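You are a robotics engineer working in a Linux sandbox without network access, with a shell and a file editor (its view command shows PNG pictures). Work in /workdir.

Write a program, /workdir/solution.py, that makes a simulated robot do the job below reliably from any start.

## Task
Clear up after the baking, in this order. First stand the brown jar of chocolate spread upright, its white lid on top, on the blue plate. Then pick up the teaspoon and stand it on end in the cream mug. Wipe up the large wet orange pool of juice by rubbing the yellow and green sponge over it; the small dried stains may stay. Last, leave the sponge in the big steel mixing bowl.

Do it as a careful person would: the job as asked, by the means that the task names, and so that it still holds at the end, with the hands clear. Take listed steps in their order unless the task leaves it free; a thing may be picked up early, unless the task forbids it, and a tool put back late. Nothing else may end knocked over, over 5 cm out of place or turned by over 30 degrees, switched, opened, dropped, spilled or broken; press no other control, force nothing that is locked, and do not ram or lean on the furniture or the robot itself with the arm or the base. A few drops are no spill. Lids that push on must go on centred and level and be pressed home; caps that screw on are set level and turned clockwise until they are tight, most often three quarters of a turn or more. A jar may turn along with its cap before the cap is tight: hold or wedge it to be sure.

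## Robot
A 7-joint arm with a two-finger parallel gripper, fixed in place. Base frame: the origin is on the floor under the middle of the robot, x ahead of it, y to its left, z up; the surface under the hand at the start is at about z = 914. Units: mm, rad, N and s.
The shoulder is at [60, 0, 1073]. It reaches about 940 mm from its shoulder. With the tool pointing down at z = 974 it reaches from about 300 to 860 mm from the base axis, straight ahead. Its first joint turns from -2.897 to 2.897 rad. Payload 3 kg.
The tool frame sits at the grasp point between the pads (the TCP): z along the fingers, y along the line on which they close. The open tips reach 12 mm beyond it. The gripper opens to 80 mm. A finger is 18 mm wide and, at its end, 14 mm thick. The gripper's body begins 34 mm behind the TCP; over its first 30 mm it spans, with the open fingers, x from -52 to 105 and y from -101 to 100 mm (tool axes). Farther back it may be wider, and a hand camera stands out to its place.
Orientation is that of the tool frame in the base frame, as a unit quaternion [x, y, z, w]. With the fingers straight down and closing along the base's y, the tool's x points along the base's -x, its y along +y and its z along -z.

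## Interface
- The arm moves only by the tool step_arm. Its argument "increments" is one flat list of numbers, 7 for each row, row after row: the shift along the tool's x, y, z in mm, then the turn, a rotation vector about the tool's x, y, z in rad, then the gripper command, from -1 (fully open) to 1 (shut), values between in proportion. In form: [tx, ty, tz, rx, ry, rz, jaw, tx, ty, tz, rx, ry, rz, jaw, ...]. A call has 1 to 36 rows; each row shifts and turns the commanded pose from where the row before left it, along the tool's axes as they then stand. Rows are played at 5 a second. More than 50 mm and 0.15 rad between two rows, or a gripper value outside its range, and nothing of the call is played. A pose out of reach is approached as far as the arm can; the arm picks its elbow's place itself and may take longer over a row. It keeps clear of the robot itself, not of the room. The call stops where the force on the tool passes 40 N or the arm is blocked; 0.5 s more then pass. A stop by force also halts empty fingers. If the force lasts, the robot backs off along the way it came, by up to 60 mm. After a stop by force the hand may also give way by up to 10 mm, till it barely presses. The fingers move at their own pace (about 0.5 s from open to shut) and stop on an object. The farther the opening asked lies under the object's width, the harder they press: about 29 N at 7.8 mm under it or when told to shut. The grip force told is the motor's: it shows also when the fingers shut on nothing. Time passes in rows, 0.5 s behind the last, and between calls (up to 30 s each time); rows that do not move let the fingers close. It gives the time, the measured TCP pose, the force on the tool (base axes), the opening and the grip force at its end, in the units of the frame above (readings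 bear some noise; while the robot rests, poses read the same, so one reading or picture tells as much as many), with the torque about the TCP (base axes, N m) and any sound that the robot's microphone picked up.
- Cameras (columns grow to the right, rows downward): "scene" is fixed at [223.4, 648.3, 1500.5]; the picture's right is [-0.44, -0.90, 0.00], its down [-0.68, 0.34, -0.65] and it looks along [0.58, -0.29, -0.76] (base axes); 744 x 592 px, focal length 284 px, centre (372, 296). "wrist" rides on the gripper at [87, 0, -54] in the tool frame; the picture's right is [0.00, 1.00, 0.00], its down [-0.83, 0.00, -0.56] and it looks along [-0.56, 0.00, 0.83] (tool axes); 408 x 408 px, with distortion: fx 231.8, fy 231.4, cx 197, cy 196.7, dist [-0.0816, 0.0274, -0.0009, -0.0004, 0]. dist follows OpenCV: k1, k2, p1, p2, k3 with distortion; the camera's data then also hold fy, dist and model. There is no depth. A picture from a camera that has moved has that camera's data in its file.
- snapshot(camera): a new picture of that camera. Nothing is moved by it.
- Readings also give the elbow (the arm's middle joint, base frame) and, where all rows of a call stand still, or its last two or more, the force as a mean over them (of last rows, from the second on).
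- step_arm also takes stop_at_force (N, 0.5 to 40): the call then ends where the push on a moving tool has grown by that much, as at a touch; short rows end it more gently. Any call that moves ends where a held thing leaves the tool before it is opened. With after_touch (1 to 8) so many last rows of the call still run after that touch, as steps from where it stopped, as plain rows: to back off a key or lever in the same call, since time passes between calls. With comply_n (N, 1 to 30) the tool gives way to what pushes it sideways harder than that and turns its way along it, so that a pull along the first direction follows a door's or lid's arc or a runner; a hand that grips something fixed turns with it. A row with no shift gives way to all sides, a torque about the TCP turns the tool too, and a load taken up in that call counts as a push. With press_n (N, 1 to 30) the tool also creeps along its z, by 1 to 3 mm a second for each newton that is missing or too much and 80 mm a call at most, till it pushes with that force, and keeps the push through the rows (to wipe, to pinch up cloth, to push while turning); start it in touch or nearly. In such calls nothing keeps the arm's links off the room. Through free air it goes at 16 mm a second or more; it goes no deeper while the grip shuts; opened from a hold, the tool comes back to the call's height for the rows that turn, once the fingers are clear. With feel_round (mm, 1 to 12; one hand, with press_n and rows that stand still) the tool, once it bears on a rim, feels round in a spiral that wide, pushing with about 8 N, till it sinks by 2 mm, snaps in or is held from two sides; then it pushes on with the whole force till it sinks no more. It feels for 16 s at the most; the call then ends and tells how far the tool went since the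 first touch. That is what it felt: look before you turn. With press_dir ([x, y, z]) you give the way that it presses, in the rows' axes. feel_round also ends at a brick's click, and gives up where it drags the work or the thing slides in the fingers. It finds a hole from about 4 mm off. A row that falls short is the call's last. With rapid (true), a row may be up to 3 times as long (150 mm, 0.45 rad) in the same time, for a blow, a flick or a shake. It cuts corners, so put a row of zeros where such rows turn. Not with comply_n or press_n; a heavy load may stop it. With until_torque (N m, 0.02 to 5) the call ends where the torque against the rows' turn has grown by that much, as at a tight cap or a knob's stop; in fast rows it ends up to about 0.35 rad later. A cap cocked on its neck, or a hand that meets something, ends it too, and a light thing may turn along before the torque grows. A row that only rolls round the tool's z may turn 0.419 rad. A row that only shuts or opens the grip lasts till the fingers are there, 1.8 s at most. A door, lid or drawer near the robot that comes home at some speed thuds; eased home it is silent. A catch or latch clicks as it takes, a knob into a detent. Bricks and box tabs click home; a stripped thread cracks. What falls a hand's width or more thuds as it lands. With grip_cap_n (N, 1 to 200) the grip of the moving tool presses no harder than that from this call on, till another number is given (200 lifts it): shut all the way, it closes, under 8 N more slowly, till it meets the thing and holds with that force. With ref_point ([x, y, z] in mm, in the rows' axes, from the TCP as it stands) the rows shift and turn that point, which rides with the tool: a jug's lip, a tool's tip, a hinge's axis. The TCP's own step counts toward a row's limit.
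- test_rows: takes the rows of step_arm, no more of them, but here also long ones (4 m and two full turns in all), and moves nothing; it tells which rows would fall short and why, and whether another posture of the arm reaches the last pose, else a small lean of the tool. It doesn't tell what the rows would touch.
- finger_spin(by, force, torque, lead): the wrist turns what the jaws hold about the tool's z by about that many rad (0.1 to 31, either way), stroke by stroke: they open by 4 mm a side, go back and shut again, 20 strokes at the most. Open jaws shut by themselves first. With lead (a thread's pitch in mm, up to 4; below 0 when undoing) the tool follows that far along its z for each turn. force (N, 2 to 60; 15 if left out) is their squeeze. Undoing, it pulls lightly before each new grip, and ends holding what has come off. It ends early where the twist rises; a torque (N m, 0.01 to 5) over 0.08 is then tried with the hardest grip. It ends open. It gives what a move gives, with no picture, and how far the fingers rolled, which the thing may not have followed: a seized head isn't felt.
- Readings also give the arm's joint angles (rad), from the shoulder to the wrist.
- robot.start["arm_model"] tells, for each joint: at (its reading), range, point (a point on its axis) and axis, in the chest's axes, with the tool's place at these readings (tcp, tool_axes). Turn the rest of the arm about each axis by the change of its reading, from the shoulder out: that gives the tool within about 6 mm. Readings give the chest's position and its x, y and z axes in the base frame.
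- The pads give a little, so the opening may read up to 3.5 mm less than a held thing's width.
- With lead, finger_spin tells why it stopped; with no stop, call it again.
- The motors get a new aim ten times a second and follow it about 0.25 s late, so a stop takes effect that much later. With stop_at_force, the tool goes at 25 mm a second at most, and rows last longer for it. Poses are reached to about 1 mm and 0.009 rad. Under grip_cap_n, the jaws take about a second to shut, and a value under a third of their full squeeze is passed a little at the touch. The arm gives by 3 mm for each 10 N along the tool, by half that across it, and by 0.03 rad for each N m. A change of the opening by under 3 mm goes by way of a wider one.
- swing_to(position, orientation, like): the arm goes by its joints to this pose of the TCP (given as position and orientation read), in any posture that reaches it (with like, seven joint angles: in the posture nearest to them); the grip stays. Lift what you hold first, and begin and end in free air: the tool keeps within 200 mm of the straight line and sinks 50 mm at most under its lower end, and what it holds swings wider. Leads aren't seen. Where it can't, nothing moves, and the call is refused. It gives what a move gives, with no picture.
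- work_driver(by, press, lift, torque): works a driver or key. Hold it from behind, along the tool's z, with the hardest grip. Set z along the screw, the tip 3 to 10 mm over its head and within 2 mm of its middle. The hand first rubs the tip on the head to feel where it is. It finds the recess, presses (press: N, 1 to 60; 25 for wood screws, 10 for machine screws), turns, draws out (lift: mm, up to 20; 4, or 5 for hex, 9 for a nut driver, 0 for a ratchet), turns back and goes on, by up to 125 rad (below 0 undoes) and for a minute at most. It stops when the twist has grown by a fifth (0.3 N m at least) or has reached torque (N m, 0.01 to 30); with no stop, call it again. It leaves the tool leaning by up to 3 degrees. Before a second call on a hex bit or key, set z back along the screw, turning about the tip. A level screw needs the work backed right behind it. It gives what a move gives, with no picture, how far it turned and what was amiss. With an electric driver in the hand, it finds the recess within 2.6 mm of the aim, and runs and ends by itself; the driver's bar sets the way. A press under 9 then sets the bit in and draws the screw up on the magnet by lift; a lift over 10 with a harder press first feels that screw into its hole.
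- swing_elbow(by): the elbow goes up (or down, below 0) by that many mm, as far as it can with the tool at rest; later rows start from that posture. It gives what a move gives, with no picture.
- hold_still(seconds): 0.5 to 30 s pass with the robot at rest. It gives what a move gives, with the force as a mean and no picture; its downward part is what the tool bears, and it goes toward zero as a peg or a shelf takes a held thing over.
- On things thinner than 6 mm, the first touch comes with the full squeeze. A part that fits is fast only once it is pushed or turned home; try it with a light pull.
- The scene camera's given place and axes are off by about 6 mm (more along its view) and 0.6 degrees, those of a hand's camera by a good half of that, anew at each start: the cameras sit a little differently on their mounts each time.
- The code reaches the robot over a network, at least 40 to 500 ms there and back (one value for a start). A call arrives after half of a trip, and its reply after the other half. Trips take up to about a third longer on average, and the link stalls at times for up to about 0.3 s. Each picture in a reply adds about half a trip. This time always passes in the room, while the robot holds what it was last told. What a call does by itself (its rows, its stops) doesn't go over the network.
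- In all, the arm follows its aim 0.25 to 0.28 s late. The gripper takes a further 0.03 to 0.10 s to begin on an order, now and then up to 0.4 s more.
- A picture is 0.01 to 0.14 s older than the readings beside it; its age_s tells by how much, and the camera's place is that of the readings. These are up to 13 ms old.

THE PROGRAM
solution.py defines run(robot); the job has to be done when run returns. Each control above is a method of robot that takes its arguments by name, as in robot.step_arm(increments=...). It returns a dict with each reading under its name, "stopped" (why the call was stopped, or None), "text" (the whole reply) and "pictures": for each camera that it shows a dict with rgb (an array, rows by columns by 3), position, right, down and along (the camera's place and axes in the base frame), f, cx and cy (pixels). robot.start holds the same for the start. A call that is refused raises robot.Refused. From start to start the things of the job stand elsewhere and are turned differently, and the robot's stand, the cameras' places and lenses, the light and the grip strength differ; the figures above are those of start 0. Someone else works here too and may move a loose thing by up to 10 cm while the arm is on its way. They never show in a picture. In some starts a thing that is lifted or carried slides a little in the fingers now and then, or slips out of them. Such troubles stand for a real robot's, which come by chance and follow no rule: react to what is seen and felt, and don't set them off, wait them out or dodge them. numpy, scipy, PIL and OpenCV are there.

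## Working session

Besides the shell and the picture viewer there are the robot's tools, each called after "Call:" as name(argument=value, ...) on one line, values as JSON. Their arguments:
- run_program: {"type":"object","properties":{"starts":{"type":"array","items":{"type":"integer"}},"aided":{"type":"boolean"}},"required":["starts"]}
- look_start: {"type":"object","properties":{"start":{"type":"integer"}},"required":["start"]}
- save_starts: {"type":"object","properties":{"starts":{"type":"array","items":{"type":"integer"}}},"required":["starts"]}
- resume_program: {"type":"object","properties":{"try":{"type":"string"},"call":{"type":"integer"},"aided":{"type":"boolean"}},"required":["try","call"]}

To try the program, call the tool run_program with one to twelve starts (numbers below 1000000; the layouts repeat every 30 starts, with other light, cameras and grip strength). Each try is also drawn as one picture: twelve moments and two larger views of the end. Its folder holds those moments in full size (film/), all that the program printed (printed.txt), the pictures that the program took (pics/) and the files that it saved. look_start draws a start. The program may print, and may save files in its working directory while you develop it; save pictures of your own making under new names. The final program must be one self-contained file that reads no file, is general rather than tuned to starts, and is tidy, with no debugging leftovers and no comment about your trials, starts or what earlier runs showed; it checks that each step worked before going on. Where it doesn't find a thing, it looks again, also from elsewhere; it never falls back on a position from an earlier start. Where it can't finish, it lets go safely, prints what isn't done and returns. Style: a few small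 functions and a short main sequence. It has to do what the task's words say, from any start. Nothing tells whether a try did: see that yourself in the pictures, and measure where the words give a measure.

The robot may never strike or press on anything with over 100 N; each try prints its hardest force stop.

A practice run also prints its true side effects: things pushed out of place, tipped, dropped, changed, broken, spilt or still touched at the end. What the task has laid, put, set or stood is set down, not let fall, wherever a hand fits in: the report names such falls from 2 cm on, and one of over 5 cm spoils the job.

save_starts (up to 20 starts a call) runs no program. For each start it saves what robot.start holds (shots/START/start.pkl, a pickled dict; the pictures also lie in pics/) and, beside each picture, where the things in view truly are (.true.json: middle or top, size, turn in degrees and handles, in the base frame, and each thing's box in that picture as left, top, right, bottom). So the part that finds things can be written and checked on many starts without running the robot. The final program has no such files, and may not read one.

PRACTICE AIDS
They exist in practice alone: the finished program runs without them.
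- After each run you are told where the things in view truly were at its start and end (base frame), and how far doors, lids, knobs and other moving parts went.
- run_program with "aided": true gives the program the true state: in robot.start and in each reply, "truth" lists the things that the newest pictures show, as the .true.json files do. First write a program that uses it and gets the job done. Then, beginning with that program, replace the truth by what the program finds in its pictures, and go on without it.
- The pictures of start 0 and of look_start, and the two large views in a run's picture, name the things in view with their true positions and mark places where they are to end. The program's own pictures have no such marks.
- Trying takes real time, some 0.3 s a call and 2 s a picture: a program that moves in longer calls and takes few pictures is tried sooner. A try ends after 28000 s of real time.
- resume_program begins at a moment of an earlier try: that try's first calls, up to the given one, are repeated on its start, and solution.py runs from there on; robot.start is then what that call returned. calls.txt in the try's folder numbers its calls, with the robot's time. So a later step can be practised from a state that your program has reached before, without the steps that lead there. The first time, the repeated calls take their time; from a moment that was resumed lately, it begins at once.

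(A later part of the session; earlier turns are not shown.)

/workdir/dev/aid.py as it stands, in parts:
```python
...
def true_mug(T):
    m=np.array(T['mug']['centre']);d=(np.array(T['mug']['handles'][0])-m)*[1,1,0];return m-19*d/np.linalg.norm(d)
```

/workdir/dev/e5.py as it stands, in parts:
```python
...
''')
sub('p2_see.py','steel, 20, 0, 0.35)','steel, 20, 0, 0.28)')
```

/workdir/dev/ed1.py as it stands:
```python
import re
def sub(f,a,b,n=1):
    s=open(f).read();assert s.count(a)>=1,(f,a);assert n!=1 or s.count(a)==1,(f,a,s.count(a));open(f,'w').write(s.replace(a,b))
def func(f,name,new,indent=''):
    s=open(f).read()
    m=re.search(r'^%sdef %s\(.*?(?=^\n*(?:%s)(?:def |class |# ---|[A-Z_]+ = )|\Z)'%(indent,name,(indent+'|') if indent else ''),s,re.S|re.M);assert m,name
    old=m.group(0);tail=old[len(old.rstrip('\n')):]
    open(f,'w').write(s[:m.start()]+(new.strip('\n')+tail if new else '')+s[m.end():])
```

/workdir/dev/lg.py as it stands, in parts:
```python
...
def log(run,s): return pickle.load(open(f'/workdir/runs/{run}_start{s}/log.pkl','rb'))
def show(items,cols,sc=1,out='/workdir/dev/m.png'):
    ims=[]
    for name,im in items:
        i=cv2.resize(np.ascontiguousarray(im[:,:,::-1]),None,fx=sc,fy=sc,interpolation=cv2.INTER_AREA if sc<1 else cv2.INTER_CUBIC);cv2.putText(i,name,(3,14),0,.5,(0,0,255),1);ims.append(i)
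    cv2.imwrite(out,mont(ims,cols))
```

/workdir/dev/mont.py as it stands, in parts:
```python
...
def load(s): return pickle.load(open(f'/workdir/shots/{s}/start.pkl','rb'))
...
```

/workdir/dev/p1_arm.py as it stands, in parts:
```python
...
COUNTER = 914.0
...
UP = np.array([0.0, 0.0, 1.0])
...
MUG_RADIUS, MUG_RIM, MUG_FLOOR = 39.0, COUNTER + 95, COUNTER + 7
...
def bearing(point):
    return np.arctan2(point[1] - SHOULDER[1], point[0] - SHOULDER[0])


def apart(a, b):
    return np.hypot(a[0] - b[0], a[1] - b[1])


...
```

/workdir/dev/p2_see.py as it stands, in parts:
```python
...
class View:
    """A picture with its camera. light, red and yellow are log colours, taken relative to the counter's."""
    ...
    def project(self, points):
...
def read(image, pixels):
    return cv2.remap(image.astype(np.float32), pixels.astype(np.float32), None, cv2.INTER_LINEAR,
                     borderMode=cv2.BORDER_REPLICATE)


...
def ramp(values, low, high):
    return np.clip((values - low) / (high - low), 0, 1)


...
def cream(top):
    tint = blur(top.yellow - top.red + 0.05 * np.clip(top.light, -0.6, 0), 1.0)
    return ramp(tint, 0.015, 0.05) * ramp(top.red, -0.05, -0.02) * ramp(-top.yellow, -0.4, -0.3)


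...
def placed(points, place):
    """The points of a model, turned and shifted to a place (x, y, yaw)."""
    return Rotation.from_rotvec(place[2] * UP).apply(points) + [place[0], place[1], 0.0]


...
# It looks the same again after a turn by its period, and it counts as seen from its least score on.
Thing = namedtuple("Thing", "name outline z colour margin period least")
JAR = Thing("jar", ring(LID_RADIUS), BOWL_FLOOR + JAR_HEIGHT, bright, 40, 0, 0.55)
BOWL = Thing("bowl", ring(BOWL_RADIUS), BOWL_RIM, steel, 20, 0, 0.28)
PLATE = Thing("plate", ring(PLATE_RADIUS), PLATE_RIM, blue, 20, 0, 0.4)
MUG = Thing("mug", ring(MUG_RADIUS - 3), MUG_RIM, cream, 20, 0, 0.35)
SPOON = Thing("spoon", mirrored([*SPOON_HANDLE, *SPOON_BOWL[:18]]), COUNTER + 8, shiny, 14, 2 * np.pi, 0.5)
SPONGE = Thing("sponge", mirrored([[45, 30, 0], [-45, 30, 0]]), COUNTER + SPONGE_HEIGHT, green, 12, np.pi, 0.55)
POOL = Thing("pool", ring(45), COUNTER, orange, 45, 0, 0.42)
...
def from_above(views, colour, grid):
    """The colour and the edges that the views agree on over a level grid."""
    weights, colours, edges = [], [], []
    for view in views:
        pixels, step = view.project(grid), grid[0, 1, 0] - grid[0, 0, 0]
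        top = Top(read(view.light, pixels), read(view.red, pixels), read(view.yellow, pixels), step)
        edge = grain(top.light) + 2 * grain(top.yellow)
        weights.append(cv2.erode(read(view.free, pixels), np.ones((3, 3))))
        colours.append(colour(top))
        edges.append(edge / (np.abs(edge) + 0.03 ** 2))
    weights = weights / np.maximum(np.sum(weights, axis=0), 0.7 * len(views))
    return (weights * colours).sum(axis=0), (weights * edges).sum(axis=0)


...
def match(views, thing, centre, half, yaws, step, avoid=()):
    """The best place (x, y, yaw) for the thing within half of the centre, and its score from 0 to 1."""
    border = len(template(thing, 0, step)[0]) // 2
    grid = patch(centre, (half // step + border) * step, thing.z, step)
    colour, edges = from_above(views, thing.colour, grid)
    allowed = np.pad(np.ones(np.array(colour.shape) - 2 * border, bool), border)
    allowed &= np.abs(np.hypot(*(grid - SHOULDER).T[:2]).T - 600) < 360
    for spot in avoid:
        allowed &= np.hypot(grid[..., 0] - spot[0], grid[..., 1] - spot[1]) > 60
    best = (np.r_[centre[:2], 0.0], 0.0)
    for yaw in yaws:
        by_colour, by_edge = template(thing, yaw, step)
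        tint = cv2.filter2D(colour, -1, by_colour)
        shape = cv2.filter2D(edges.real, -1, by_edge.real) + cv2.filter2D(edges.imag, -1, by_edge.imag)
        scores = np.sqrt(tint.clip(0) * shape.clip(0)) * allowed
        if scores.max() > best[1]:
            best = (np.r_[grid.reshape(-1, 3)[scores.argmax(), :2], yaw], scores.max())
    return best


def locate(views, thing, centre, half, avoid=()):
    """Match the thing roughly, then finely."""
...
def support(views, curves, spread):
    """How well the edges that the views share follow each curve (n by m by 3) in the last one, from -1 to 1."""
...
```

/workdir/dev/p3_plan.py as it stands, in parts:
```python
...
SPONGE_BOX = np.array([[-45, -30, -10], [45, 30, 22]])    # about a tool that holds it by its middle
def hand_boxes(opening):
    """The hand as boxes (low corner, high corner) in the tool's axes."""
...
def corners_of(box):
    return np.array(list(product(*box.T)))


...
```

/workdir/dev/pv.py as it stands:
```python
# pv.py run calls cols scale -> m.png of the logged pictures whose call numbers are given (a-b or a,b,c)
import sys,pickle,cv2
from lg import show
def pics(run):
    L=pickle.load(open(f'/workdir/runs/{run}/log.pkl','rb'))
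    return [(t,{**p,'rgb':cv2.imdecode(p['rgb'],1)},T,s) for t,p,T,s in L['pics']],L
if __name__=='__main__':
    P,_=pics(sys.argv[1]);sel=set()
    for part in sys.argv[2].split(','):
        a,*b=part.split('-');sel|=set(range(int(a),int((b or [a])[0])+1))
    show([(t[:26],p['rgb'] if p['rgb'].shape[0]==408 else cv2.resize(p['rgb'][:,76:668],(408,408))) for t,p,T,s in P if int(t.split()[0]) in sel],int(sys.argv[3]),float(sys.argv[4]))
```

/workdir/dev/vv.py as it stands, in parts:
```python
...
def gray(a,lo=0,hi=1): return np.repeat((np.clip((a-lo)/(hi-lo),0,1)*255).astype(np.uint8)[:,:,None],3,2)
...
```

```bash
cd /workdir/dev && nproc; free -g | head -2; cat vv.py aid.py lg.py st.py | head -120; python3 - <<'E'
from pv import pics
P,L=pics('014_start134')
print([t for t,p,T,s in P]); print(P[5][2].keys()); print(P[5][3].keys()); print(L['places'])
E
```

```text
2
               total        used        free      shared  buff/cache   available
Mem:               3           0           3           0           0           3
# dev helpers: load the parts, build views from logs
import sys,time,pickle
for part in ('p1_arm','p2_see','p3_plan','p4_job','aid'):
    try: exec(compile(open(f'/workdir/dev/{part}.py').read(),part,'exec'))
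    except FileNotFoundError: pass
from lg import log,show
from util import load,truth,mont
np.set_printoptions(suppress=True,linewidth=200,precision=2)
RUNS=[('004',5),('005',1)]+[('006',s) for s in (32,33,34,36,37,38,39,40,41,42)]
def mk(p,st=None,mount=np.zeros(6)):
    if p['rgb'].shape[0]!=408 and 'dist' not in p or st is None: return View(p)
    if np.linalg.norm(p['position']-st['position'])>110: return View(p)
    R=Rotation.from_quat(st['orientation']).as_matrix()
    return View(p,mount,[corners_of(b)@R.T+st['position'] for b in hand_boxes(st['width'])[:5]])
def gray(a,lo=0,hi=1): return np.repeat((np.clip((a-lo)/(hi-lo),0,1)*255).astype(np.uint8)[:,:,None],3,2)
def poolc(T):
    b=T['steel mixing bowl'];return np.r_[(np.array(b['centre'])+290*heading(np.radians(b['yaw']+180)))[:2],914]
try: MOUNT=pickle.load(open('/workdir/dev/mounts.pkl','rb'))
except: pass
def views(r,s,*tags): return [(mk(p,st,MOUNT[s]),T,st,tag) for tag,p,T,st in log(r,s) if tag in tags]
def true_points(T, skip=()):
    b=T['steel mixing bowl'];a=np.radians(b['yaw']+90);c=np.array(b['centre'][:2])
    cf=lambda u,v:c+u*heading(a)[:2]+v*heading(a+np.pi/2)[:2]
    P=[wall(c,130,1039,55)]
    for u,v,r,h in[(145,476,26,45),(220,476,26,45),(210,561,37,110),(170,660,51,125),(240,-40,100,20),(480,300,40,92),(554,151,40,280)]:
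        P.append(wall(cf(u,v),r,COUNTER+h))
    m=true_mug(T);P.append(wall(m,39,1009));h=np.array(T['mug']['handles'][0])
    d=(h-m)[:2]/73
    for k in(48,58,70):P.append(wall(m[:2]+k*d,7,1000))
    if 'sponge' not in skip:
        s=true_sponge(T)
        for k in(-18,18):P.append(wall(s[:2]+k*heading(s[2])[:2],36,946))
    return np.vstack(P)
def true_sponge(T):
    c=np.array(T['sponge']['corners'])[:,:2];e=[c[1]-c[0],c[2]-c[1]];e=max(e,key=np.linalg.norm)
    return np.r_[T['sponge']['centre'][:2],np.arctan2(e[1],e[0])]
def true_spoon(T): return np.r_[T['teaspoon']['centre'][:2],np.radians(T['teaspoon']['yaw'])]
def true_mug(T):
    m=np.array(T['mug']['centre']);d=(np.array(T['mug']['handles'][0])-m)*[1,1,0];return m-19*d/np.linalg.norm(d)
import pickle,glob,sys,cv2,numpy as np
from util import mont
def log(run,s): return pickle.load(open(f'/workdir/runs/{run}_start{s}/log.pkl','rb'))
def show(items,cols,sc=1,out='/workdir/dev/m.png'):
    ims=[]
    for name,im in items:
        i=cv2.resize(np.ascontiguousarray(im[:,:,::-1]),None,fx=sc,fy=sc,interpolation=cv2.INTER_AREA if sc<1 else cv2.INTER_CUBIC);cv2.putText(i,name,(3,14),0,.5,(0,0,255),1);ims.append(i)
    cv2.imwrite(out,mont(ims,cols))
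# st.py RUNPREFIX : score statistics
import sys,glob,re,collections,numpy as np
S=collections.defaultdict(list)
for f in sorted(sum([glob.glob(f'/workdir/runs/{p}*/spy.txt') for p in sys.argv[1:]],[])):
    s=f.split('start')[1].split('/')[0];who=''
    for l in open(f):
        if ' snapshot ' in l: w=l.split('@')[1].split();who=('scene' if 'scene' in l else '/'.join([x for x in w if x!='look'][:2]))
        m=re.match(r'\s+# (locate|match) (\w+) .*score ([\d.]+) ?(?:err (\d+))?',l)
        if m: S[(m[2],who,m[1],'BAD' if m[4] and int(m[4])>25 else '')].append((float(m[3]),int(m[4] or 0),s))
for k in sorted(S):
    v=S[k];a=np.array([x[0] for x in v]);print(*k,len(v),'min %.2f(%s) med %.2f max %.2f(%s)'%(a.min(),v[a.argmin()][2],np.median(a),a.max(),v[a.argmax()][2]),'errmax',max(x[1] for x in v))
['1 guesses find stand_jar_on_plate', '5 look find stand_jar_on_plate', '7 guesses find grip_jar stand_jar_on_plate', '9 look sweep guesses find grip_jar stand_jar_on_plate', '11 look sweep guesses find grip_jar stand_jar_on_plate', '13 look sweep guesses find grip_jar stand_jar_on_plate', '15 look sweep guesses find grip_jar stand_jar_on_plate', '17 look sweep guesses find grip_jar stand_jar_on_plate', '19 look find grip_jar stand_jar_on_plate', '21 look grip_jar stand_jar_on_plate', '23 look grip_jar stand_jar_on_plate', '25 look grip_jar stand_jar_on_plate', '27 look grip_jar stand_jar_on_plate', '33 look carry_jar stand_jar_on_plate', '35 look carry_jar stand_jar_on_plate', '39 look stand_jar_on_plate', '40 guesses find survey stand_spoon_in_mug', '44 look find survey stand_spoon_in_mug', '46 look sweep survey stand_spoon_in_mug', '48 look sweep survey stand_spoon_in_mug', '50 look sweep survey stand_spoon_in_mug', '52 look sweep survey stand_spoon_in_mug', '54 look sweep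 survey stand_spoon_in_mug', '56 look find survey stand_spoon_in_mug', '58 look find grip_spoon stand_spoon_in_mug', '63 look reach_for grip_spoon stand_spoon_in_mug', '67 look reach_for grip_spoon stand_spoon_in_mug', '88 look find grip_spoon stand_spoon_in_mug', '93 look reach_for grip_spoon stand_spoon_in_mug', '97 look reach_for grip_spoon stand_spoon_in_mug', '107 look find lower_spoon stand_spoon_in_mug', '109 look lower_spoon stand_spoon_in_mug', '111 look lower_spoon stand_spoon_in_mug', '113 look lower_spoon stand_spoon_in_mug', '119 look find spoon_in_mug stand_spoon_in_mug', '121 look find spoon_in_mug stand_spoon_in_mug', '123 look find wipe_pool', '125 look find hold_sponge wipe_pool', '128 look reach_for hold_sponge wipe_pool', '132 look reach_for hold_sponge wipe_pool', '151 look wipe_pool', '153 look find leave_sponge_in_bowl', '154 guesses find leave_sponge_in_bowl', '156 look find leave_sponge_in_bowl', '158 look sweep guesses find leave_sponge_in_bowl', '160 look sweep guesses find leave_sponge_in_bowl', '162 look sweep guesses find leave_sponge_in_bowl', '164 look sweep guesses find leave_sponge_in_bowl', '166 look sweep guesses find leave_sponge_in_bowl', '167 guesses find leave_sponge_in_bowl', '169 look find leave_sponge_in_bowl', '172 look sweep guesses find leave_sponge_in_bowl', '174 look sweep guesses find leave_sponge_in_bowl', '176 look sweep guesses find leave_sponge_in_bowl', '178 look sweep guesses find leave_sponge_in_bowl', '180 look sweep guesses find leave_sponge_in_bowl', '181 guesses find leave_sponge_in_bowl', '183 look find leave_sponge_in_bowl', '187 look sweep guesses find leave_sponge_in_bowl', '189 look sweep guesses find leave_sponge_in_bowl', '191 look sweep guesses find leave_sponge_in_bowl', '193 look sweep guesses find leave_sponge_in_bowl',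 '195 look sweep guesses find leave_sponge_in_bowl', '196 guesses find leave_sponge_in_bowl', '198 look find leave_sponge_in_bowl', '203 look find leave_sponge_in_bowl', '204 guesses find leave_sponge_in_bowl', '208 look find leave_sponge_in_bowl', '210 look sweep guesses find leave_sponge_in_bowl', '212 look sweep guesses find leave_sponge_in_bowl', '214 look sweep guesses find leave_sponge_in_bowl', '216 look sweep guesses find leave_sponge_in_bowl', '218 look sweep guesses find leave_sponge_in_bowl', '219 guesses find leave_sponge_in_bowl', '221 look find leave_sponge_in_bowl', '223 look sweep guesses find leave_sponge_in_bowl', '225 look sweep guesses find leave_sponge_in_bowl', '227 look sweep guesses find leave_sponge_in_bowl', '229 look sweep guesses find leave_sponge_in_bowl', '231 look sweep guesses find leave_sponge_in_bowl', '232 guesses find leave_sponge_in_bowl', '235 look find leave_sponge_in_bowl', '237 look sweep guesses find leave_sponge_in_bowl', '239 look sweep guesses find leave_sponge_in_bowl', '241 look sweep guesses find leave_sponge_in_bowl', '243 look sweep guesses find leave_sponge_in_bowl', '245 look sweep guesses find leave_sponge_in_bowl', '246 guesses find leave_sponge_in_bowl', '248 look find leave_sponge_in_bowl', '261 look find hold_sponge leave_sponge_in_bowl', '264 look reach_for hold_sponge leave_sponge_in_bowl', '268 look reach_for hold_sponge leave_sponge_in_bowl', '273 look find leave_sponge_in_bowl', '274 guesses find leave_sponge_in_bowl', '276 look find leave_sponge_in_bowl', '278 look sweep guesses find leave_sponge_in_bowl', '280 look sweep guesses find leave_sponge_in_bowl', '282 look sweep guesses find leave_sponge_in_bowl', '284 look sweep guesses find leave_sponge_in_bowl', '286 look sweep guesses find leave_sponge_in_bowl',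 '287 guesses find leave_sponge_in_bowl', '289 look find leave_sponge_in_bowl', '293 look sweep guesses find leave_sponge_in_bowl', '295 look sweep guesses find leave_sponge_in_bowl', '297 look sweep guesses find leave_sponge_in_bowl', '299 look sweep guesses find leave_sponge_in_bowl', '301 look sweep guesses find leave_sponge_in_bowl', '302 guesses find leave_sponge_in_bowl', '304 look find leave_sponge_in_bowl', '306 look sweep guesses find leave_sponge_in_bowl', '308 look sweep guesses find leave_sponge_in_bowl', '310 look sweep guesses find leave_sponge_in_bowl', '312 look sweep guesses find leave_sponge_in_bowl', '316 look sweep guesses find leave_sponge_in_bowl', '317 guesses find leave_sponge_in_bowl', '319 look find leave_sponge_in_bowl', '324 look find leave_sponge_in_bowl', '325 guesses find leave_sponge_in_bowl', '329 look find leave_sponge_in_bowl', '331 look sweep guesses find leave_sponge_in_bowl', '333 look sweep guesses find leave_sponge_in_bowl', '335 look sweep guesses find leave_sponge_in_bowl', '337 look sweep guesses find leave_sponge_in_bowl', '339 look sweep guesses find leave_sponge_in_bowl', '340 guesses find leave_sponge_in_bowl', '343 look find leave_sponge_in_bowl', '347 look sweep guesses find leave_sponge_in_bowl', '349 look sweep guesses find leave_sponge_in_bowl', '351 look sweep guesses find leave_sponge_in_bowl', '353 look sweep guesses find leave_sponge_in_bowl', '355 look sweep guesses find leave_sponge_in_bowl', '356 guesses find leave_sponge_in_bowl', '358 look find leave_sponge_in_bowl', '360 look sweep guesses find leave_sponge_in_bowl', '362 look sweep guesses find leave_sponge_in_bowl', '364 look sweep guesses find leave_sponge_in_bowl', '366 look sweep guesses find leave_sponge_in_bowl', '370 look sweep guesses find leave_sponge_in_bowl',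 '371 guesses find leave_sponge_in_bowl', '373 look sweep guesses find leave_sponge_in_bowl', '375 look sweep guesses find leave_sponge_in_bowl', '379 look sweep guesses find leave_sponge_in_bowl', '381 look sweep guesses find leave_sponge_in_bowl', '383 look sweep guesses find leave_sponge_in_bowl', '384 guesses find leave_sponge_in_bowl', '387 look find leave_sponge_in_bowl', '389 look sweep guesses find leave_sponge_in_bowl', '391 look sweep guesses find leave_sponge_in_bowl', '395 look sweep guesses find leave_sponge_in_bowl', '397 look sweep guesses find leave_sponge_in_bowl', '399 look sweep guesses find leave_sponge_in_bowl', '408 look find hold_sponge leave_sponge_in_bowl', '411 look reach_for hold_sponge leave_sponge_in_bowl', '415 look reach_for hold_sponge leave_sponge_in_bowl', '420 look find leave_sponge_in_bowl', '421 guesses find leave_sponge_in_bowl', '423 look find leave_sponge_in_bowl', '425 look sweep guesses find leave_sponge_in_bowl', '427 look sweep guesses find leave_sponge_in_bowl', '429 look sweep guesses find leave_sponge_in_bowl', '431 look sweep guesses find leave_sponge_in_bowl', '433 look sweep guesses find leave_sponge_in_bowl', '434 guesses find leave_sponge_in_bowl', '436 look find leave_sponge_in_bowl', '440 look sweep guesses find leave_sponge_in_bowl', '442 look sweep guesses find leave_sponge_in_bowl', '444 look sweep guesses find leave_sponge_in_bowl', '446 look sweep guesses find leave_sponge_in_bowl', '448 look sweep guesses find leave_sponge_in_bowl', '449 guesses find leave_sponge_in_bowl', '451 look find leave_sponge_in_bowl', '455 look sweep guesses find leave_sponge_in_bowl', '457 look sweep guesses find leave_sponge_in_bowl', '459 look sweep guesses find leave_sponge_in_bowl', '461 look sweep guesses find leave_sponge_in_bowl',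 '463 look sweep guesses find leave_sponge_in_bowl', '464 guesses find leave_sponge_in_bowl', '466 look find leave_sponge_in_bowl', '479 look find hold_sponge leave_sponge_in_bowl', '482 look reach_for hold_sponge leave_sponge_in_bowl', '486 look reach_for hold_sponge leave_sponge_in_bowl', '491 look find leave_sponge_in_bowl', '492 guesses find leave_sponge_in_bowl', '494 look find leave_sponge_in_bowl', '496 look sweep guesses find leave_sponge_in_bowl', '498 look sweep guesses find leave_sponge_in_bowl', '500 look sweep guesses find leave_sponge_in_bowl', '502 look sweep guesses find leave_sponge_in_bowl', '504 look sweep guesses find leave_sponge_in_bowl', '505 guesses find leave_sponge_in_bowl', '507 look find leave_sponge_in_bowl', '511 look sweep guesses find leave_sponge_in_bowl', '513 look sweep guesses find leave_sponge_in_bowl', '515 look sweep guesses find leave_sponge_in_bowl', '517 look sweep guesses find leave_sponge_in_bowl', '519 look sweep guesses find leave_sponge_in_bowl', '520 guesses find leave_sponge_in_bowl', '522 look find leave_sponge_in_bowl', '524 look sweep guesses find leave_sponge_in_bowl', '526 look sweep guesses find leave_sponge_in_bowl', '528 look sweep guesses find leave_sponge_in_bowl', '530 look sweep guesses find leave_sponge_in_bowl', '534 look sweep guesses find leave_sponge_in_bowl', '535 guesses find leave_sponge_in_bowl', '537 look find leave_sponge_in_bowl', '541 look sweep guesses find leave_sponge_in_bowl', '543 look sweep guesses find leave_sponge_in_bowl', '545 look sweep guesses find leave_sponge_in_bowl', '547 look sweep guesses find leave_sponge_in_bowl', '549 look sweep guesses find leave_sponge_in_bowl', '550 guesses find leave_sponge_in_bowl', '553 look find leave_sponge_in_bowl', '555 look sweep guesses find leave_sponge_in_bowl',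 '557 look sweep guesses find leave_sponge_in_bowl', '561 look sweep guesses find leave_sponge_in_bowl', '563 look sweep guesses find leave_sponge_in_bowl', '565 look sweep guesses find leave_sponge_in_bowl', '574 look find hold_sponge leave_sponge_in_bowl', '577 look reach_for hold_sponge leave_sponge_in_bowl', '581 look reach_for hold_sponge leave_sponge_in_bowl', '586 look find leave_sponge_in_bowl', '587 guesses find leave_sponge_in_bowl', '589 look find leave_sponge_in_bowl', '591 look sweep guesses find leave_sponge_in_bowl', '593 look sweep guesses find leave_sponge_in_bowl', '595 look sweep guesses find leave_sponge_in_bowl', '597 look sweep guesses find leave_sponge_in_bowl', '599 look sweep guesses find leave_sponge_in_bowl', '600 guesses find leave_sponge_in_bowl', '602 look find leave_sponge_in_bowl', '606 look sweep guesses find leave_sponge_in_bowl', '608 look sweep guesses find leave_sponge_in_bowl', '610 look sweep guesses find leave_sponge_in_bowl', '612 look sweep guesses find leave_sponge_in_bowl', '614 look sweep guesses find leave_sponge_in_bowl', '615 guesses find leave_sponge_in_bowl', '618 look find leave_sponge_in_bowl', '622 look sweep guesses find leave_sponge_in_bowl', '624 look sweep guesses find leave_sponge_in_bowl', '626 look sweep guesses find leave_sponge_in_bowl', '628 look sweep guesses find leave_sponge_in_bowl', '630 look sweep guesses find leave_sponge_in_bowl', '631 guesses find leave_sponge_in_bowl', '633 look find leave_sponge_in_bowl', '638 look find leave_sponge_in_bowl', '639 guesses find leave_sponge_in_bowl', '643 look find leave_sponge_in_bowl', '645 look sweep guesses find leave_sponge_in_bowl', '647 look sweep guesses find leave_sponge_in_bowl', '649 look sweep guesses find leave_sponge_in_bowl', '651 look sweep guesses find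 leave_sponge_in_bowl', '653 look sweep guesses find leave_sponge_in_bowl', '654 guesses find leave_sponge_in_bowl', '657 look find leave_sponge_in_bowl', '661 look sweep guesses find leave_sponge_in_bowl', '663 look sweep guesses find leave_sponge_in_bowl', '665 look sweep guesses find leave_sponge_in_bowl', '667 look sweep guesses find leave_sponge_in_bowl', '669 look sweep guesses find leave_sponge_in_bowl', '670 guesses find leave_sponge_in_bowl', '672 look find leave_sponge_in_bowl', '674 look sweep guesses find leave_sponge_in_bowl', '676 look sweep guesses find leave_sponge_in_bowl', '678 look sweep guesses find leave_sponge_in_bowl', '680 look sweep guesses find leave_sponge_in_bowl', '684 look sweep guesses find leave_sponge_in_bowl', '685 guesses find leave_sponge_in_bowl', '687 look sweep guesses find leave_sponge_in_bowl', '689 look sweep guesses find leave_sponge_in_bowl', '693 look sweep guesses find leave_sponge_in_bowl', '695 look sweep guesses find leave_sponge_in_bowl', '697 look sweep guesses find leave_sponge_in_bowl', '698 guesses find leave_sponge_in_bowl', '701 look find leave_sponge_in_bowl', '703 look sweep guesses find leave_sponge_in_bowl', '705 look sweep guesses find leave_sponge_in_bowl', '709 look sweep guesses find leave_sponge_in_bowl', '711 look sweep guesses find leave_sponge_in_bowl', '713 look sweep guesses find leave_sponge_in_bowl', '722 look find hold_sponge leave_sponge_in_bowl', '725 look reach_for hold_sponge leave_sponge_in_bowl', '729 look reach_for hold_sponge leave_sponge_in_bowl', '734 look find leave_sponge_in_bowl', '735 guesses find leave_sponge_in_bowl', '737 look find leave_sponge_in_bowl', '739 look sweep guesses find leave_sponge_in_bowl', '741 look sweep guesses find leave_sponge_in_bowl', '743 look sweep guesses find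 leave_sponge_in_bowl', '745 look sweep guesses find leave_sponge_in_bowl', '747 look sweep guesses find leave_sponge_in_bowl', '748 guesses find leave_sponge_in_bowl', '750 look find leave_sponge_in_bowl', '754 look sweep guesses find leave_sponge_in_bowl', '756 look sweep guesses find leave_sponge_in_bowl', '758 look sweep guesses find leave_sponge_in_bowl', '760 look sweep guesses find leave_sponge_in_bowl', '762 look sweep guesses find leave_sponge_in_bowl', '763 guesses find leave_sponge_in_bowl', '765 look find leave_sponge_in_bowl', '767 look sweep guesses find leave_sponge_in_bowl', '769 look sweep guesses find leave_sponge_in_bowl', '771 look sweep guesses find leave_sponge_in_bowl', '773 look sweep guesses find leave_sponge_in_bowl', '775 look sweep guesses find leave_sponge_in_bowl', '776 guesses find leave_sponge_in_bowl', '778 look find leave_sponge_in_bowl']
dict_keys(['choc spread jar', 'side plate', 'teaspoon', 'mug', 'sponge', 'steel mixing bowl', 'lid', 'dish brush'])
dict_keys(['stopped', 'text', 'time', 'position', 'orientation', 'ft_force', 'wrist_torque', 'width', 'grasp_force', 'joint angles', 'elbow', "joints allow a turn about the tool's z of", 'chest position', 'chest axes'])
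{'plate': array([ 447., -557.,    0.]), 'jar': array([ 444.5, -557. ,    0. ]), 'bowl': array([ 471.29824012, -221.97831181,    0.        ]), 'sponge': array([7.095e+02, 9.700e+01, 3.600e-01]), 'spoon': array([689.22648187, -61.29095419,   5.43      ]), 'mug': array([841.22648187, -44.29095419,   0.        ]), 'pool': array([459.72648187,  86.20904581,   0.        ])}
```

```bash
cd /workdir/dev && mkdir -p old/v3 && cp p?_*.py harness.py old/v3/ && cat > mkset.py <<'E'
# compact set of high wrist views from the logs
import glob,pickle,numpy as np,sys
S=[]
for d in sorted(sum([glob.glob(f'/workdir/runs/{p}_*') for p in sys.argv[1:]],[])):
    try: L=pickle.load(open(d+'/log.pkl','rb'))
    except Exception: continue
    n=0;seen=set()
    for t,p,T,s in L['pics']:
        if 'dist' not in p or 'position' not in s or s['position'][2]<1150: continue
        key=(tuple(np.round(np.array(s['position'])/40)),round(s['width']/10),t.split()[-1])
        if key in seen: continue
        seen.add(key);n+=1
        if n>42: break
        S.append((d.split('/')[-1],t,p,T,s,L['mount']))
pickle.dump(S,open('set.pkl','wb'));print(len(S))
E
python3 mkset.py 011 013 014; ls -la set.pkl
python3 - <<'E'
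from ed1 import *
f='p2_see.py'
sub(f,'''Thing = namedtuple("Thing", "name outline z colour margin period least")''','''Thing = namedtuple("Thing", "name outline z colour margin period least depth", defaults=(0,))''')
sub(f,'''    weights = weights / np.maximum(np.sum(weights, axis=0), 0.7 * len(views))
    return (weights * colours).sum(axis=0), (weights * edges).sum(axis=0)''','''    weights = weights / np.maximum(np.sum(weights, axis=0), 0.7 * len(views))
    return (weights * colours).sum(axis=0), (weights * edges).sum(axis=0)''')
sub(f,'''    colour, edges = from_above(views, thing.colour, grid)
    allowed''','''    colour, edges = from_above(views, thing.colour, grid)
    if thing.depth:
        colour = np.minimum(colour, from_above(views, thing.colour, grid - thing.depth * UP)[0])
    allowed''')
E
cat > ev.py <<'E'
from vv import *
S=pickle.load(open('set.pkl','rb'))
def view_of(e,sponge=False):
    run,t,p,T,s,mount=e;p={**p,'rgb':cv2.imdecode(p['rgb'],1)}
    R=Rotation.from_quat(s['orientation']).as_matrix();boxes=list(hand_boxes(s['width'])[:5])+([SPONGE_BOX*sponge] if sponge else [])
    return View(p,mount if 'jar' not in t else np.zeros(6),[corners_of(b)@R.T+s['position'] for b in boxes])
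def target(v):
    d=v.frame@[0,-0.3,1];return v.position+d*(COUNTER-v.position[2])/d[2]
def tru(name,T):
    try:
        return {'mug':true_mug,'spoon':true_spoon,'sponge':true_sponge,'pool':poolc,'bowl':lambda T:np.array(T['steel mixing bowl']['centre']),'jar':lambda T:np.array(T['lid']['centre']),'plate':lambda T:np.array(T['side plate']['centre'])}[name](T)
    except KeyError: return None
def scan(thing,sel=lambda e:True,half=200,near=130,**k):
    good,bad=[],[]
    for i,e in enumerate(S):
        if not sel(e): continue
        t=tru(thing.name,e[3]);v=view_of(e,**k);c=target(v)
        if t is None: continue
        if apart(t,c)<near:
            p,sc=locate([v],thing,t,12);good.append((sc,i,apart(p,t)))
        p,sc=locate([v],thing,c,half,[t])
        if apart(p,t)>50: bad.append((sc,i,apart(p,t)))
    good.sort();bad.sort(reverse=True)
    f=lambda L:' '.join(f'{s:.2f}[{i} d{d:.0f}]' for s,i,d in L[:6])
    print(thing.name,'good',len(good),'med %.2f'%np.median([g[0] for g in good]),'p5 %.2f'%np.percentile([g[0] for g in good],5),f(good));print('   bad',len(bad),'p95 %.2f'%np.percentile([g[0] for g in bad],95),f(bad))
    return good,bad
E
cat > t30.py <<'E'
from ev import *
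sel=lambda e:'jar' not in e[1] and 'sponge_in' not in e[1]
for d in (0,45,65,85): print(d);scan(MUG._replace(depth=d),sel,near=170)
E
time python3 t30.py
```

```text
871
-rw-r--r-- 1 agent agent 189167703 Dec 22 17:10 set.pkl
0
mug good 179 med 0.60 p5 0.45 0.41[809 d3] 0.41[480 d2] 0.42[479 d2] 0.43[327 d2] 0.43[817 d2] 0.43[326 d0]
   bad 607 p95 0.47 0.72[125 d664] 0.65[124 d657] 0.64[123 d650] 0.61[608 d675] 0.61[122 d655] 0.60[126 d667]
45
mug good 179 med 0.52 p5 0.25 0.10[315 d17] 0.10[324 d21] 0.10[327 d11] 0.11[329 d17] 0.14[284 d9] 0.14[330 d21]
   bad 606 p95 0.34 0.63[125 d664] 0.54[653 d401] 0.53[608 d675] 0.53[123 d649] 0.52[124 d657] 0.50[122 d655]
65
mug good 179 med 0.51 p5 0.21 0.14[330 d17] 0.18[327 d5] 0.19[284 d4] 0.19[293 d3] 0.20[324 d5] 0.20[19 d6]
   bad 607 p95 0.33 0.56[125 d664] 0.53[653 d401] 0.49[608 d675] 0.48[130 d300] 0.47[123 d649] 0.45[321 d74]
85
mug good 179 med 0.59 p5 0.41 0.31[374 d4] 0.36[377 d4] 0.36[408 d3] 0.39[457 d3] 0.40[330 d2] 0.40[20 d2]
   bad 607 p95 0.32 0.52[653 d401] 0.49[125 d664] 0.47[130 d300] 0.45[608 d675] 0.43[259 d332] 0.40[326 d76]
real	1m6.856s
user	1m1.782s
sys	0m4.590s
```

```bash
cd /workdir/dev && cat > t31.py <<'E'
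from ev import *
M=MUG._replace(depth=85);out=[]
for i in (653,125,130,608,259,326,374,408):
    e=S[i];v=view_of(e);t=tru('mug',e[3]);c=target(v)
    p,sc=locate([v],M,c,200,[t]) if i not in(374,408) else locate([v],M,t,12)
    im=v.picture['rgb'].copy();cv2.polylines(im,[v.project(placed(M.outline,p)+M.z*UP).astype(np.int32)],True,(255,0,255),1)
    out.append((f'{i} {e[0][4:]} {sc:.2f}',im))
    if i in (326,374,408,653): out.append(('cream',gray(cream(v))))
show(out,4,.75)
E
python3 t31.py
```

```text
(no output)
```

View /workdir/dev/m.png

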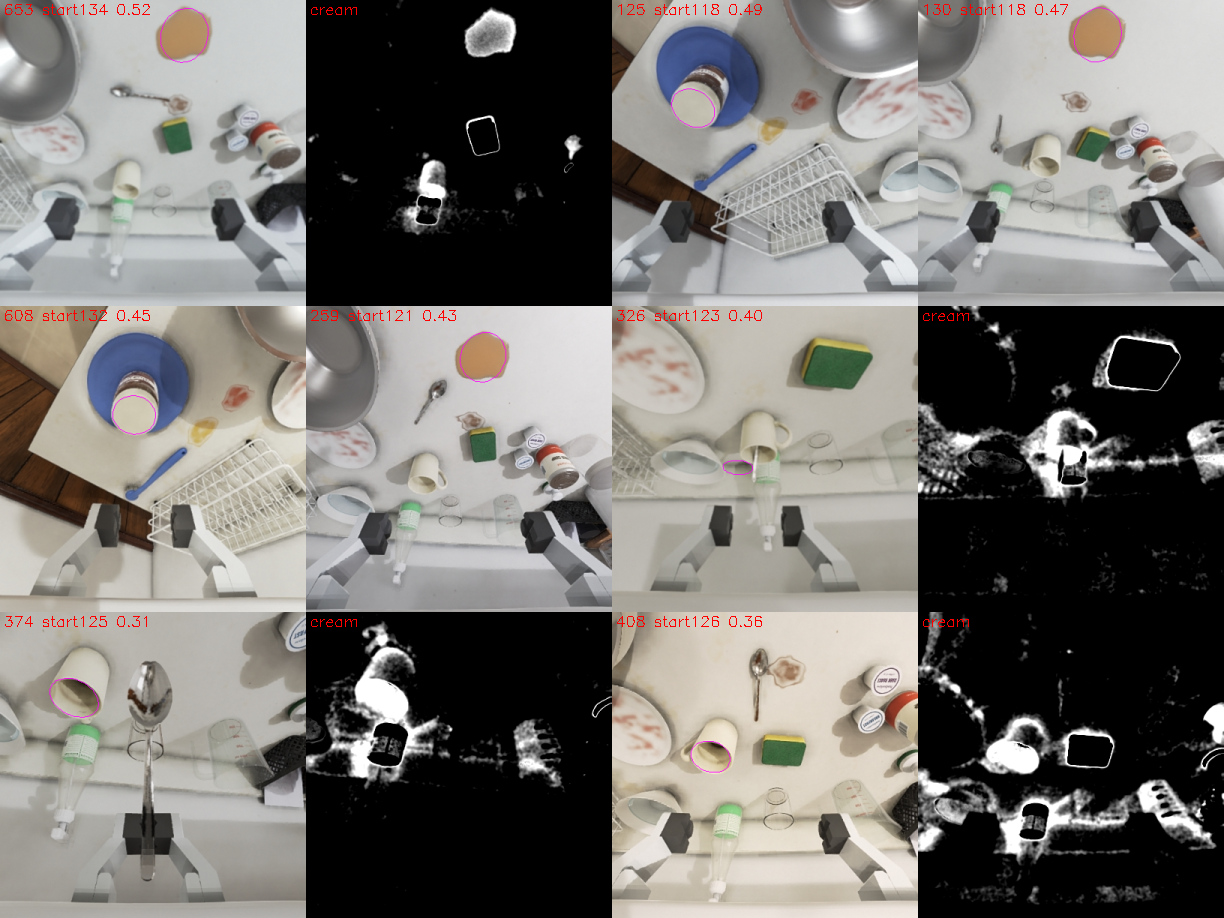

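```bash
cd /workdir/dev && python3 - <<'E'
from ed1 import *
f='p2_see.py'
sub(f,'''        colour = np.minimum(colour, from_above(views, thing.colour, grid - thing.depth * UP)[0])''','''        colour *= MIX + (1 - MIX) * from_above(views, thing.colour, grid - thing.depth * UP)[0]''')
sub(f,'''    return ramp(tint, 0.015, 0.05) * ramp(top.red, -0.05, -0.02) * ramp(-top.yellow, -0.4, -0.3)''','''    return ramp(tint, 0.015, 0.05) * ramp(-np.abs(top.red - 0.05), -0.1, -0.07) * ramp(-top.yellow, -0.4, -0.3)''')
E
cat > t32.py <<'E'
import ev
from ev import *
import vv
sel=[e for e in S if 'jar' not in e[1] and 'sponge_in' not in e[1] and 'mug' in e[3]]
V=[(view_of(e),tru('mug',e[3]),e,i) for i,e in enumerate(S) if 'jar' not in e[1] and 'sponge_in' not in e[1] and 'mug' in e[3] and ('lower_spoon' in e[1] or 'spoon_in_mug stand' in e[1] or 'find survey' in e[1])]
V=[x for x in V if apart(target(x[0]),x[1])<220];print(len(V))
for d,mix in ((0,1),(85,0),(85,.3),(85,.5),(92,.3),(78,.3)):
    vv.MIX=mix;M=MUG._replace(depth=d);r=[]
    for v,t,e,i in V:
        p,a=locate([v],M,t,8);q,b=locate([v],M,t,140,[t]);b*=apart(q,t)>30
        r.append((a,b,a-b,apart(p,t),i))
    r=np.array(r);o=np.argsort(r[:,2])[:5]
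    print(d,mix,'true min %.2f p5 %.2f med %.2f'%tuple(np.percentile(r[:,0],[0,5,50])),'false max %.2f'%r[:,1].max(),'margins',r[o,2],r[o,4].astype(int),'err',np.percentile(r[:,3],[50,95,100]))
E
python3 t32.py
```

```text
139
0 1 true min 0.38 p5 0.44 med 0.60 false max 0.49 margins [-0.06 -0.06 -0.05 -0.02 -0.02] [759 816 817 806 507] err [2.5  4.27 6.8 ]
85 0 true min 0.30 p5 0.42 med 0.58 false max 0.40 margins [0.03 0.04 0.12 0.13 0.14] [326 321 374 327 407] err [2.92 4.8  6.8 ]
85 0.3 true min 0.42 p5 0.45 med 0.58 false max 0.40 margins [0.03 0.04 0.15 0.19 0.2 ] [326 321 327  11 347] err [2.92 4.34 6.8 ]
85 0.5 true min 0.41 p5 0.45 med 0.59 false max 0.40 margins [0.03 0.04 0.12 0.14 0.18] [326 321 327 507 324] err [2.12 4.75 6.8 ]
92 0.3 true min 0.44 p5 0.48 med 0.60 false max 0.40 margins [0.07 0.09 0.19 0.22 0.23] [326 321 327 376 347] err [2.5  4.75 6.8 ]
78 0.3 true min 0.37 p5 0.41 med 0.56 false max 0.41 margins [-0.02 -0.02  0.09  0.13  0.16] [321 326 327  11 315] err [2.92 4.39 6.8 ]
```

```bash
cd /workdir/dev && python3 - <<'E'
from ed1 import *
f='p2_see.py'
sub(f,'MIX + (1 - MIX) * from','0.3 + 0.7 * from')
sub(f,'MUG_RIM, cream, 20, 0, 0.35)','MUG_RIM, cream, 20, 0, 0.38, depth=92)')
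E
cat > t33.py <<'E'
from ev import *
held=lambda e:15<e[4]['width']<60 and e[4]['grasp_force']>3
print('bowl, sponge held');
for k in (0,1.0,1.35): scan(BOWL,held,half=140,near=100,sponge=k)
print('rest')
scan(BOWL,lambda e:not held(e),near=130)
scan(MUG,lambda e:not held(e),near=170)
scan(PLATE);scan(JAR);scan(POOL,lambda e:'sponge_in' not in e[1] and not held(e));
E
time python3 t33.py
```

```text
bowl, sponge held
bowl good 36 med 0.46 p5 0.38 0.34[488 d0] 0.36[524 d1] 0.38[178 d1] 0.39[381 d1] 0.40[549 d1] 0.41[228 d0]
   bad 117 p95 0.27 0.33[675 d349] 0.30[783 d372] 0.29[668 d65] 0.28[786 d119] 0.28[677 d263] 0.27[860 d955]
bowl good 36 med 0.44 p5 0.38 0.35[488 d1] 0.36[524 d1] 0.38[178 d1] 0.40[381 d2] 0.40[671 d1] 0.41[300 d2]
   bad 116 p95 0.22 0.33[675 d349] 0.24[499 d275] 0.24[674 d391] 0.23[783 d371] 0.23[489 d228] 0.22[677 d264]
bowl good 36 med 0.29 p5 0.22 0.17[671 d2] 0.22[178 d1] 0.22[228 d0] 0.24[67 d1] 0.24[300 d2] 0.25[666 d2]
   bad 117 p95 0.15 0.18[489 d253] 0.16[675 d353] 0.16[499 d290] 0.15[869 d148] 0.15[787 d252] 0.15[490 d56]
rest
bowl good 117 med 0.60 p5 0.52 0.39[399 d1] 0.46[715 d0] 0.49[285 d3] 0.50[194 d1] 0.51[195 d3] 0.51[589 d0]
   bad 752 p95 0.25 0.34[44 d335] 0.32[474 d784] 0.32[127 d787] 0.32[395 d382] 0.31[163 d787] 0.31[477 d781]
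mug good 179 med 0.62 p5 0.48 0.44[407 d3] 0.46[480 d3] 0.46[326 d2] 0.46[408 d3] 0.47[327 d1] 0.47[374 d4]
   bad 754 p95 0.33 0.87[621 d588] 0.84[529 d653] 0.81[183 d694] 0.81[28 d697] 0.74[758 d714] 0.66[121 d648]
plate good 79 med 0.82 p5 0.58 0.32[676 d0] 0.41[785 d15] 0.54[784 d3] 0.55[786 d2] 0.59[788 d2] 0.61[867 d2]
   bad 870 p95 0.21 0.27[0 d64] 0.27[41 d58] 0.27[43 d53] 0.27[786 d56] 0.26[149 d56] 0.26[867 d56]
jar good 115 med 0.92 p5 0.46 0.00[676 d0] 0.00[785 d0] 0.38[867 d13] 0.39[609 d0] 0.42[786 d9] 0.42[784 d8]
   bad 871 p95 0.59 0.70[670 d300] 0.68[492 d328] 0.67[558 d259] 0.67[369 d354] 0.67[846 d292] 0.66[367 d354]
pool good 117 med 0.74 p5 0.72 0.56[319 d12] 0.67[197 d5] 0.69[188 d8] 0.69[610 d20] 0.71[600 d20] 0.71[33 d11]
   bad 730 p95 0.41 0.57[403 d356] 0.52[401 d357] 0.49[404 d373] 0.47[430 d406] 0.46[426 d441] 0.45[562 d519]
real	2m28.077s
user	2m17.965s
sys	0m8.542s
```

```bash
cd /workdir/dev && cat > t34.py <<'E'
from ev import *
free=lambda e:e[4]['grasp_force']<3 and 'teaspoon' in e[3] and e[3]['teaspoon']['centre'][2]<935
g,b=scan(SPOON,free);pickle.dump((g,b),open('gb_spoon.pkl','wb'))
g,b=scan(SPONGE,lambda e:e[4]['grasp_force']<3 and 'sponge_in' not in e[1])
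E
time python3 t34.py
```

```text
spoon good 142 med 0.70 p5 0.57 0.48[717 d4] 0.50[199 d12] 0.51[625 d4] 0.51[651 d4] 0.51[719 d8] 0.54[811 d8]
   bad 518 p95 0.55 0.67[711 d446] 0.66[198 d438] 0.66[320 d328] 0.65[690 d448] 0.65[842 d389] 0.65[838 d379]
sponge good 154 med 0.92 p5 0.89 0.75[662 d2] 0.78[256 d2] 0.86[145 d2] 0.88[354 d4] 0.88[773 d0] 0.89[456 d0]
   bad 628 p95 0.28 0.35[627 d50] 0.34[261 d52] 0.33[269 d52] 0.33[717 d53] 0.32[259 d52] 0.32[839 d51]
real	7m38.867s
user	7m33.419s
sys	0m3.389s
```

```bash
cd /workdir/dev && cat >> ev.py <<'E'
def shot(thing,i,true=False,half=200,**k):
    e=S[i];v=view_of(e,**k);t=tru(thing.name,e[3]);p,sc=locate([v],thing,t,12) if true else locate([v],thing,target(v),half,[t])
    im=v.picture['rgb'].copy();cv2.polylines(im,[v.project(placed(thing.outline,p)+thing.z*UP).astype(np.int32)],True,(255,0,255),1)
    return f'{i} {e[0][9:]} {thing.name} {sc:.2f}',im
E
cat > t35.py <<'E'
from ev import *
g,b=pickle.load(open('gb_spoon.pkl','rb'))
print(np.histogram([x[0] for x in b],np.arange(.3,.75,.05))[0])
pick=[b[k][1] for k in (0,2,8,16,24,32,40,50)]
show([shot(SPOON,i) for i in pick]+[shot(JAR,i) for i in (670,558)]+[shot(POOL,i) for i in (403,430)]+[shot(BOWL,i) for i in (44,474,395)],5,.6)
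E
python3 t35.py
```

```text
[ 41 167 125  97  59  11  12   4]
```

View /workdir/dev/m.png

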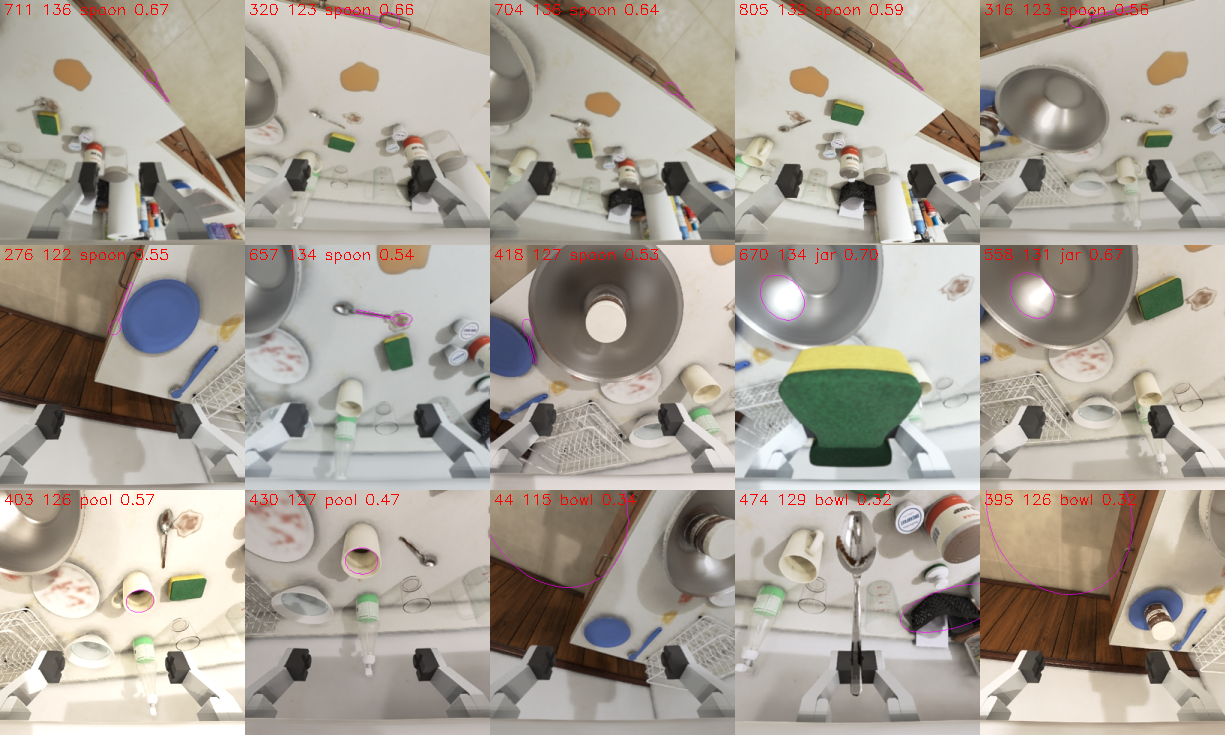

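```bash
cd /workdir/dev && cat > t36.py <<'E'
from ev import *
import collections
R=collections.OrderedDict()
for e in S:
    if 'sweep survey' in e[1] or 'find survey' in e[1]: R.setdefault(e[0],[]).append(e)
def handle_yaw(views,mug,a,b,zc,spread,mode):
    yaws=np.arange(0,2*np.pi,.1);t=np.linspace(-1.25,1.25,16)
    def curves(a,b,side=0): return np.array([placed(np.c_[MUG_RADIUS+a*np.cos(t),0*t+side,COUNTER+zc+b*np.sin(t)],(*mug[:2],y)) for y in yaws])
    sets=[curves(a,b)] if mode==0 else [curves(a,b,5),curves(a,b,-5)] if mode==1 else [curves(a,b),curves(a-9,b-9)] if mode==2 else [curves(a,b,5),curves(a,b,-5),curves(a-9,b-9,5),curves(a-9,b-9,-5)]
    sc=np.mean([support([v],c,spread) for v in views for c in sets],axis=0)
    return yaws[sc.argmax()],sc.max()
D=[]
for run,es in R.items():
    T=es[-1][3];m=true_mug(T);h=np.array(T['mug']['handles'][0]);vs=[view_of(e) for e in es[1:]]
    p,_=locate(vs[-1:],MUG,m,20)
    D.append((run,vs,p,np.arctan2(*(h-m)[1::-1])))
print(T['mug'])
for par in [(34,28,50,1.5,0),(34,28,50,2.5,0),(37,32,50,1.2,2),(37,32,50,1.2,1),(37,32,50,1.2,3),(34,28,55,1.5,1),(34,28,45,1.5,1)]:
    r=np.array([handle_yaw(vs,p,*par) for run,vs,p,y in D]);err=np.abs((r[:,0]-[d[3] for d in D]+np.pi)%(2*np.pi)-np.pi)
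    print(par,'ok',(err<.25).sum(),'/',len(err),'med %.2f'%np.median(err),np.sort(err)[-5:],'score min %.2f'%r[:,1].min())
E
time python3 t36.py
```

```text
{'name': 'mug', 'centre': [564.0, 721.0, 961.0], 'size': [116.0, 78.0, 95.0], 'yaw': -73.0, 'tilt': 0, 'foot_top_z': [914.0, 1009.0], 'handles': [[579.0, 670.0, 969.0]]}
(34, 28, 50, 1.5, 0) ok 24 / 31 med 0.08 [0.64 1.05 2.38 2.71 3.05] score min 0.15
(34, 28, 50, 2.5, 0) ok 24 / 31 med 0.05 [0.64 1.05 2.38 2.71 3.05] score min 0.12
(37, 32, 50, 1.2, 2) ok 24 / 31 med 0.07 [0.64 1.05 2.38 2.71 3.05] score min 0.16
(37, 32, 50, 1.2, 1) ok 24 / 31 med 0.05 [0.63 1.05 2.38 2.61 3.05] score min 0.13
(37, 32, 50, 1.2, 3) ok 24 / 31 med 0.04 [0.63 1.05 2.38 2.71 3.05] score min 0.12
(34, 28, 55, 1.5, 1) ok 24 / 31 med 0.06 [1.05 2.38 2.71 2.85 3.05] score min 0.12
(34, 28, 45, 1.5, 1) ok 24 / 31 med 0.09 [0.63 1.05 1.98 2.61 2.83] score min 0.12
real	0m17.349s
user	0m16.767s
sys	0m0.703s
```

```bash
cd /workdir/dev && python3 - <<'E'
s=open('t36.py').read()
s=s[:s.index("print(T['mug'])")]+'''
out=[]
for run,vs,p,y in D:
    a,sc=handle_yaw(vs,p,37,32,50,1.2,3);err=abs((a-y+np.pi)%(2*np.pi)-np.pi)
    if err>.25:
        print(run,len(vs),'rel to outward %.2f'%((y-bearing(p)+np.pi)%(2*np.pi)-np.pi),'got %.2f'%((a-bearing(p)+np.pi)%(2*np.pi)-np.pi),'sc %.2f'%sc)
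        v=vs[-1];c=v.project(np.r_[p[:2],960]).astype(int);im=np.pad(v.picture['rgb'],((60,60),(60,60),(0,0)))[c[1]:c[1]+120,c[0]:c[0]+120];out.append((run[4:],im))
show(out,7,1.4)
'''
open('t37.py','w').write(s)
E
python3 t37.py
```

```text
013_start124 6 rel to outward -0.21 got -2.92 sc 0.25
013_start125 6 rel to outward 0.03 got 0.56 sc 0.12
013_start127 6 rel to outward -0.02 got 0.62 sc 0.13
014_start131 6 rel to outward -0.45 got -2.83 sc 0.23
014_start134 6 rel to outward 0.40 got 0.66 sc 0.23
014_start135 6 rel to outward -0.36 got 0.70 sc 0.21
014_start136 6 rel to outward 0.22 got -3.01 sc 0.30
```

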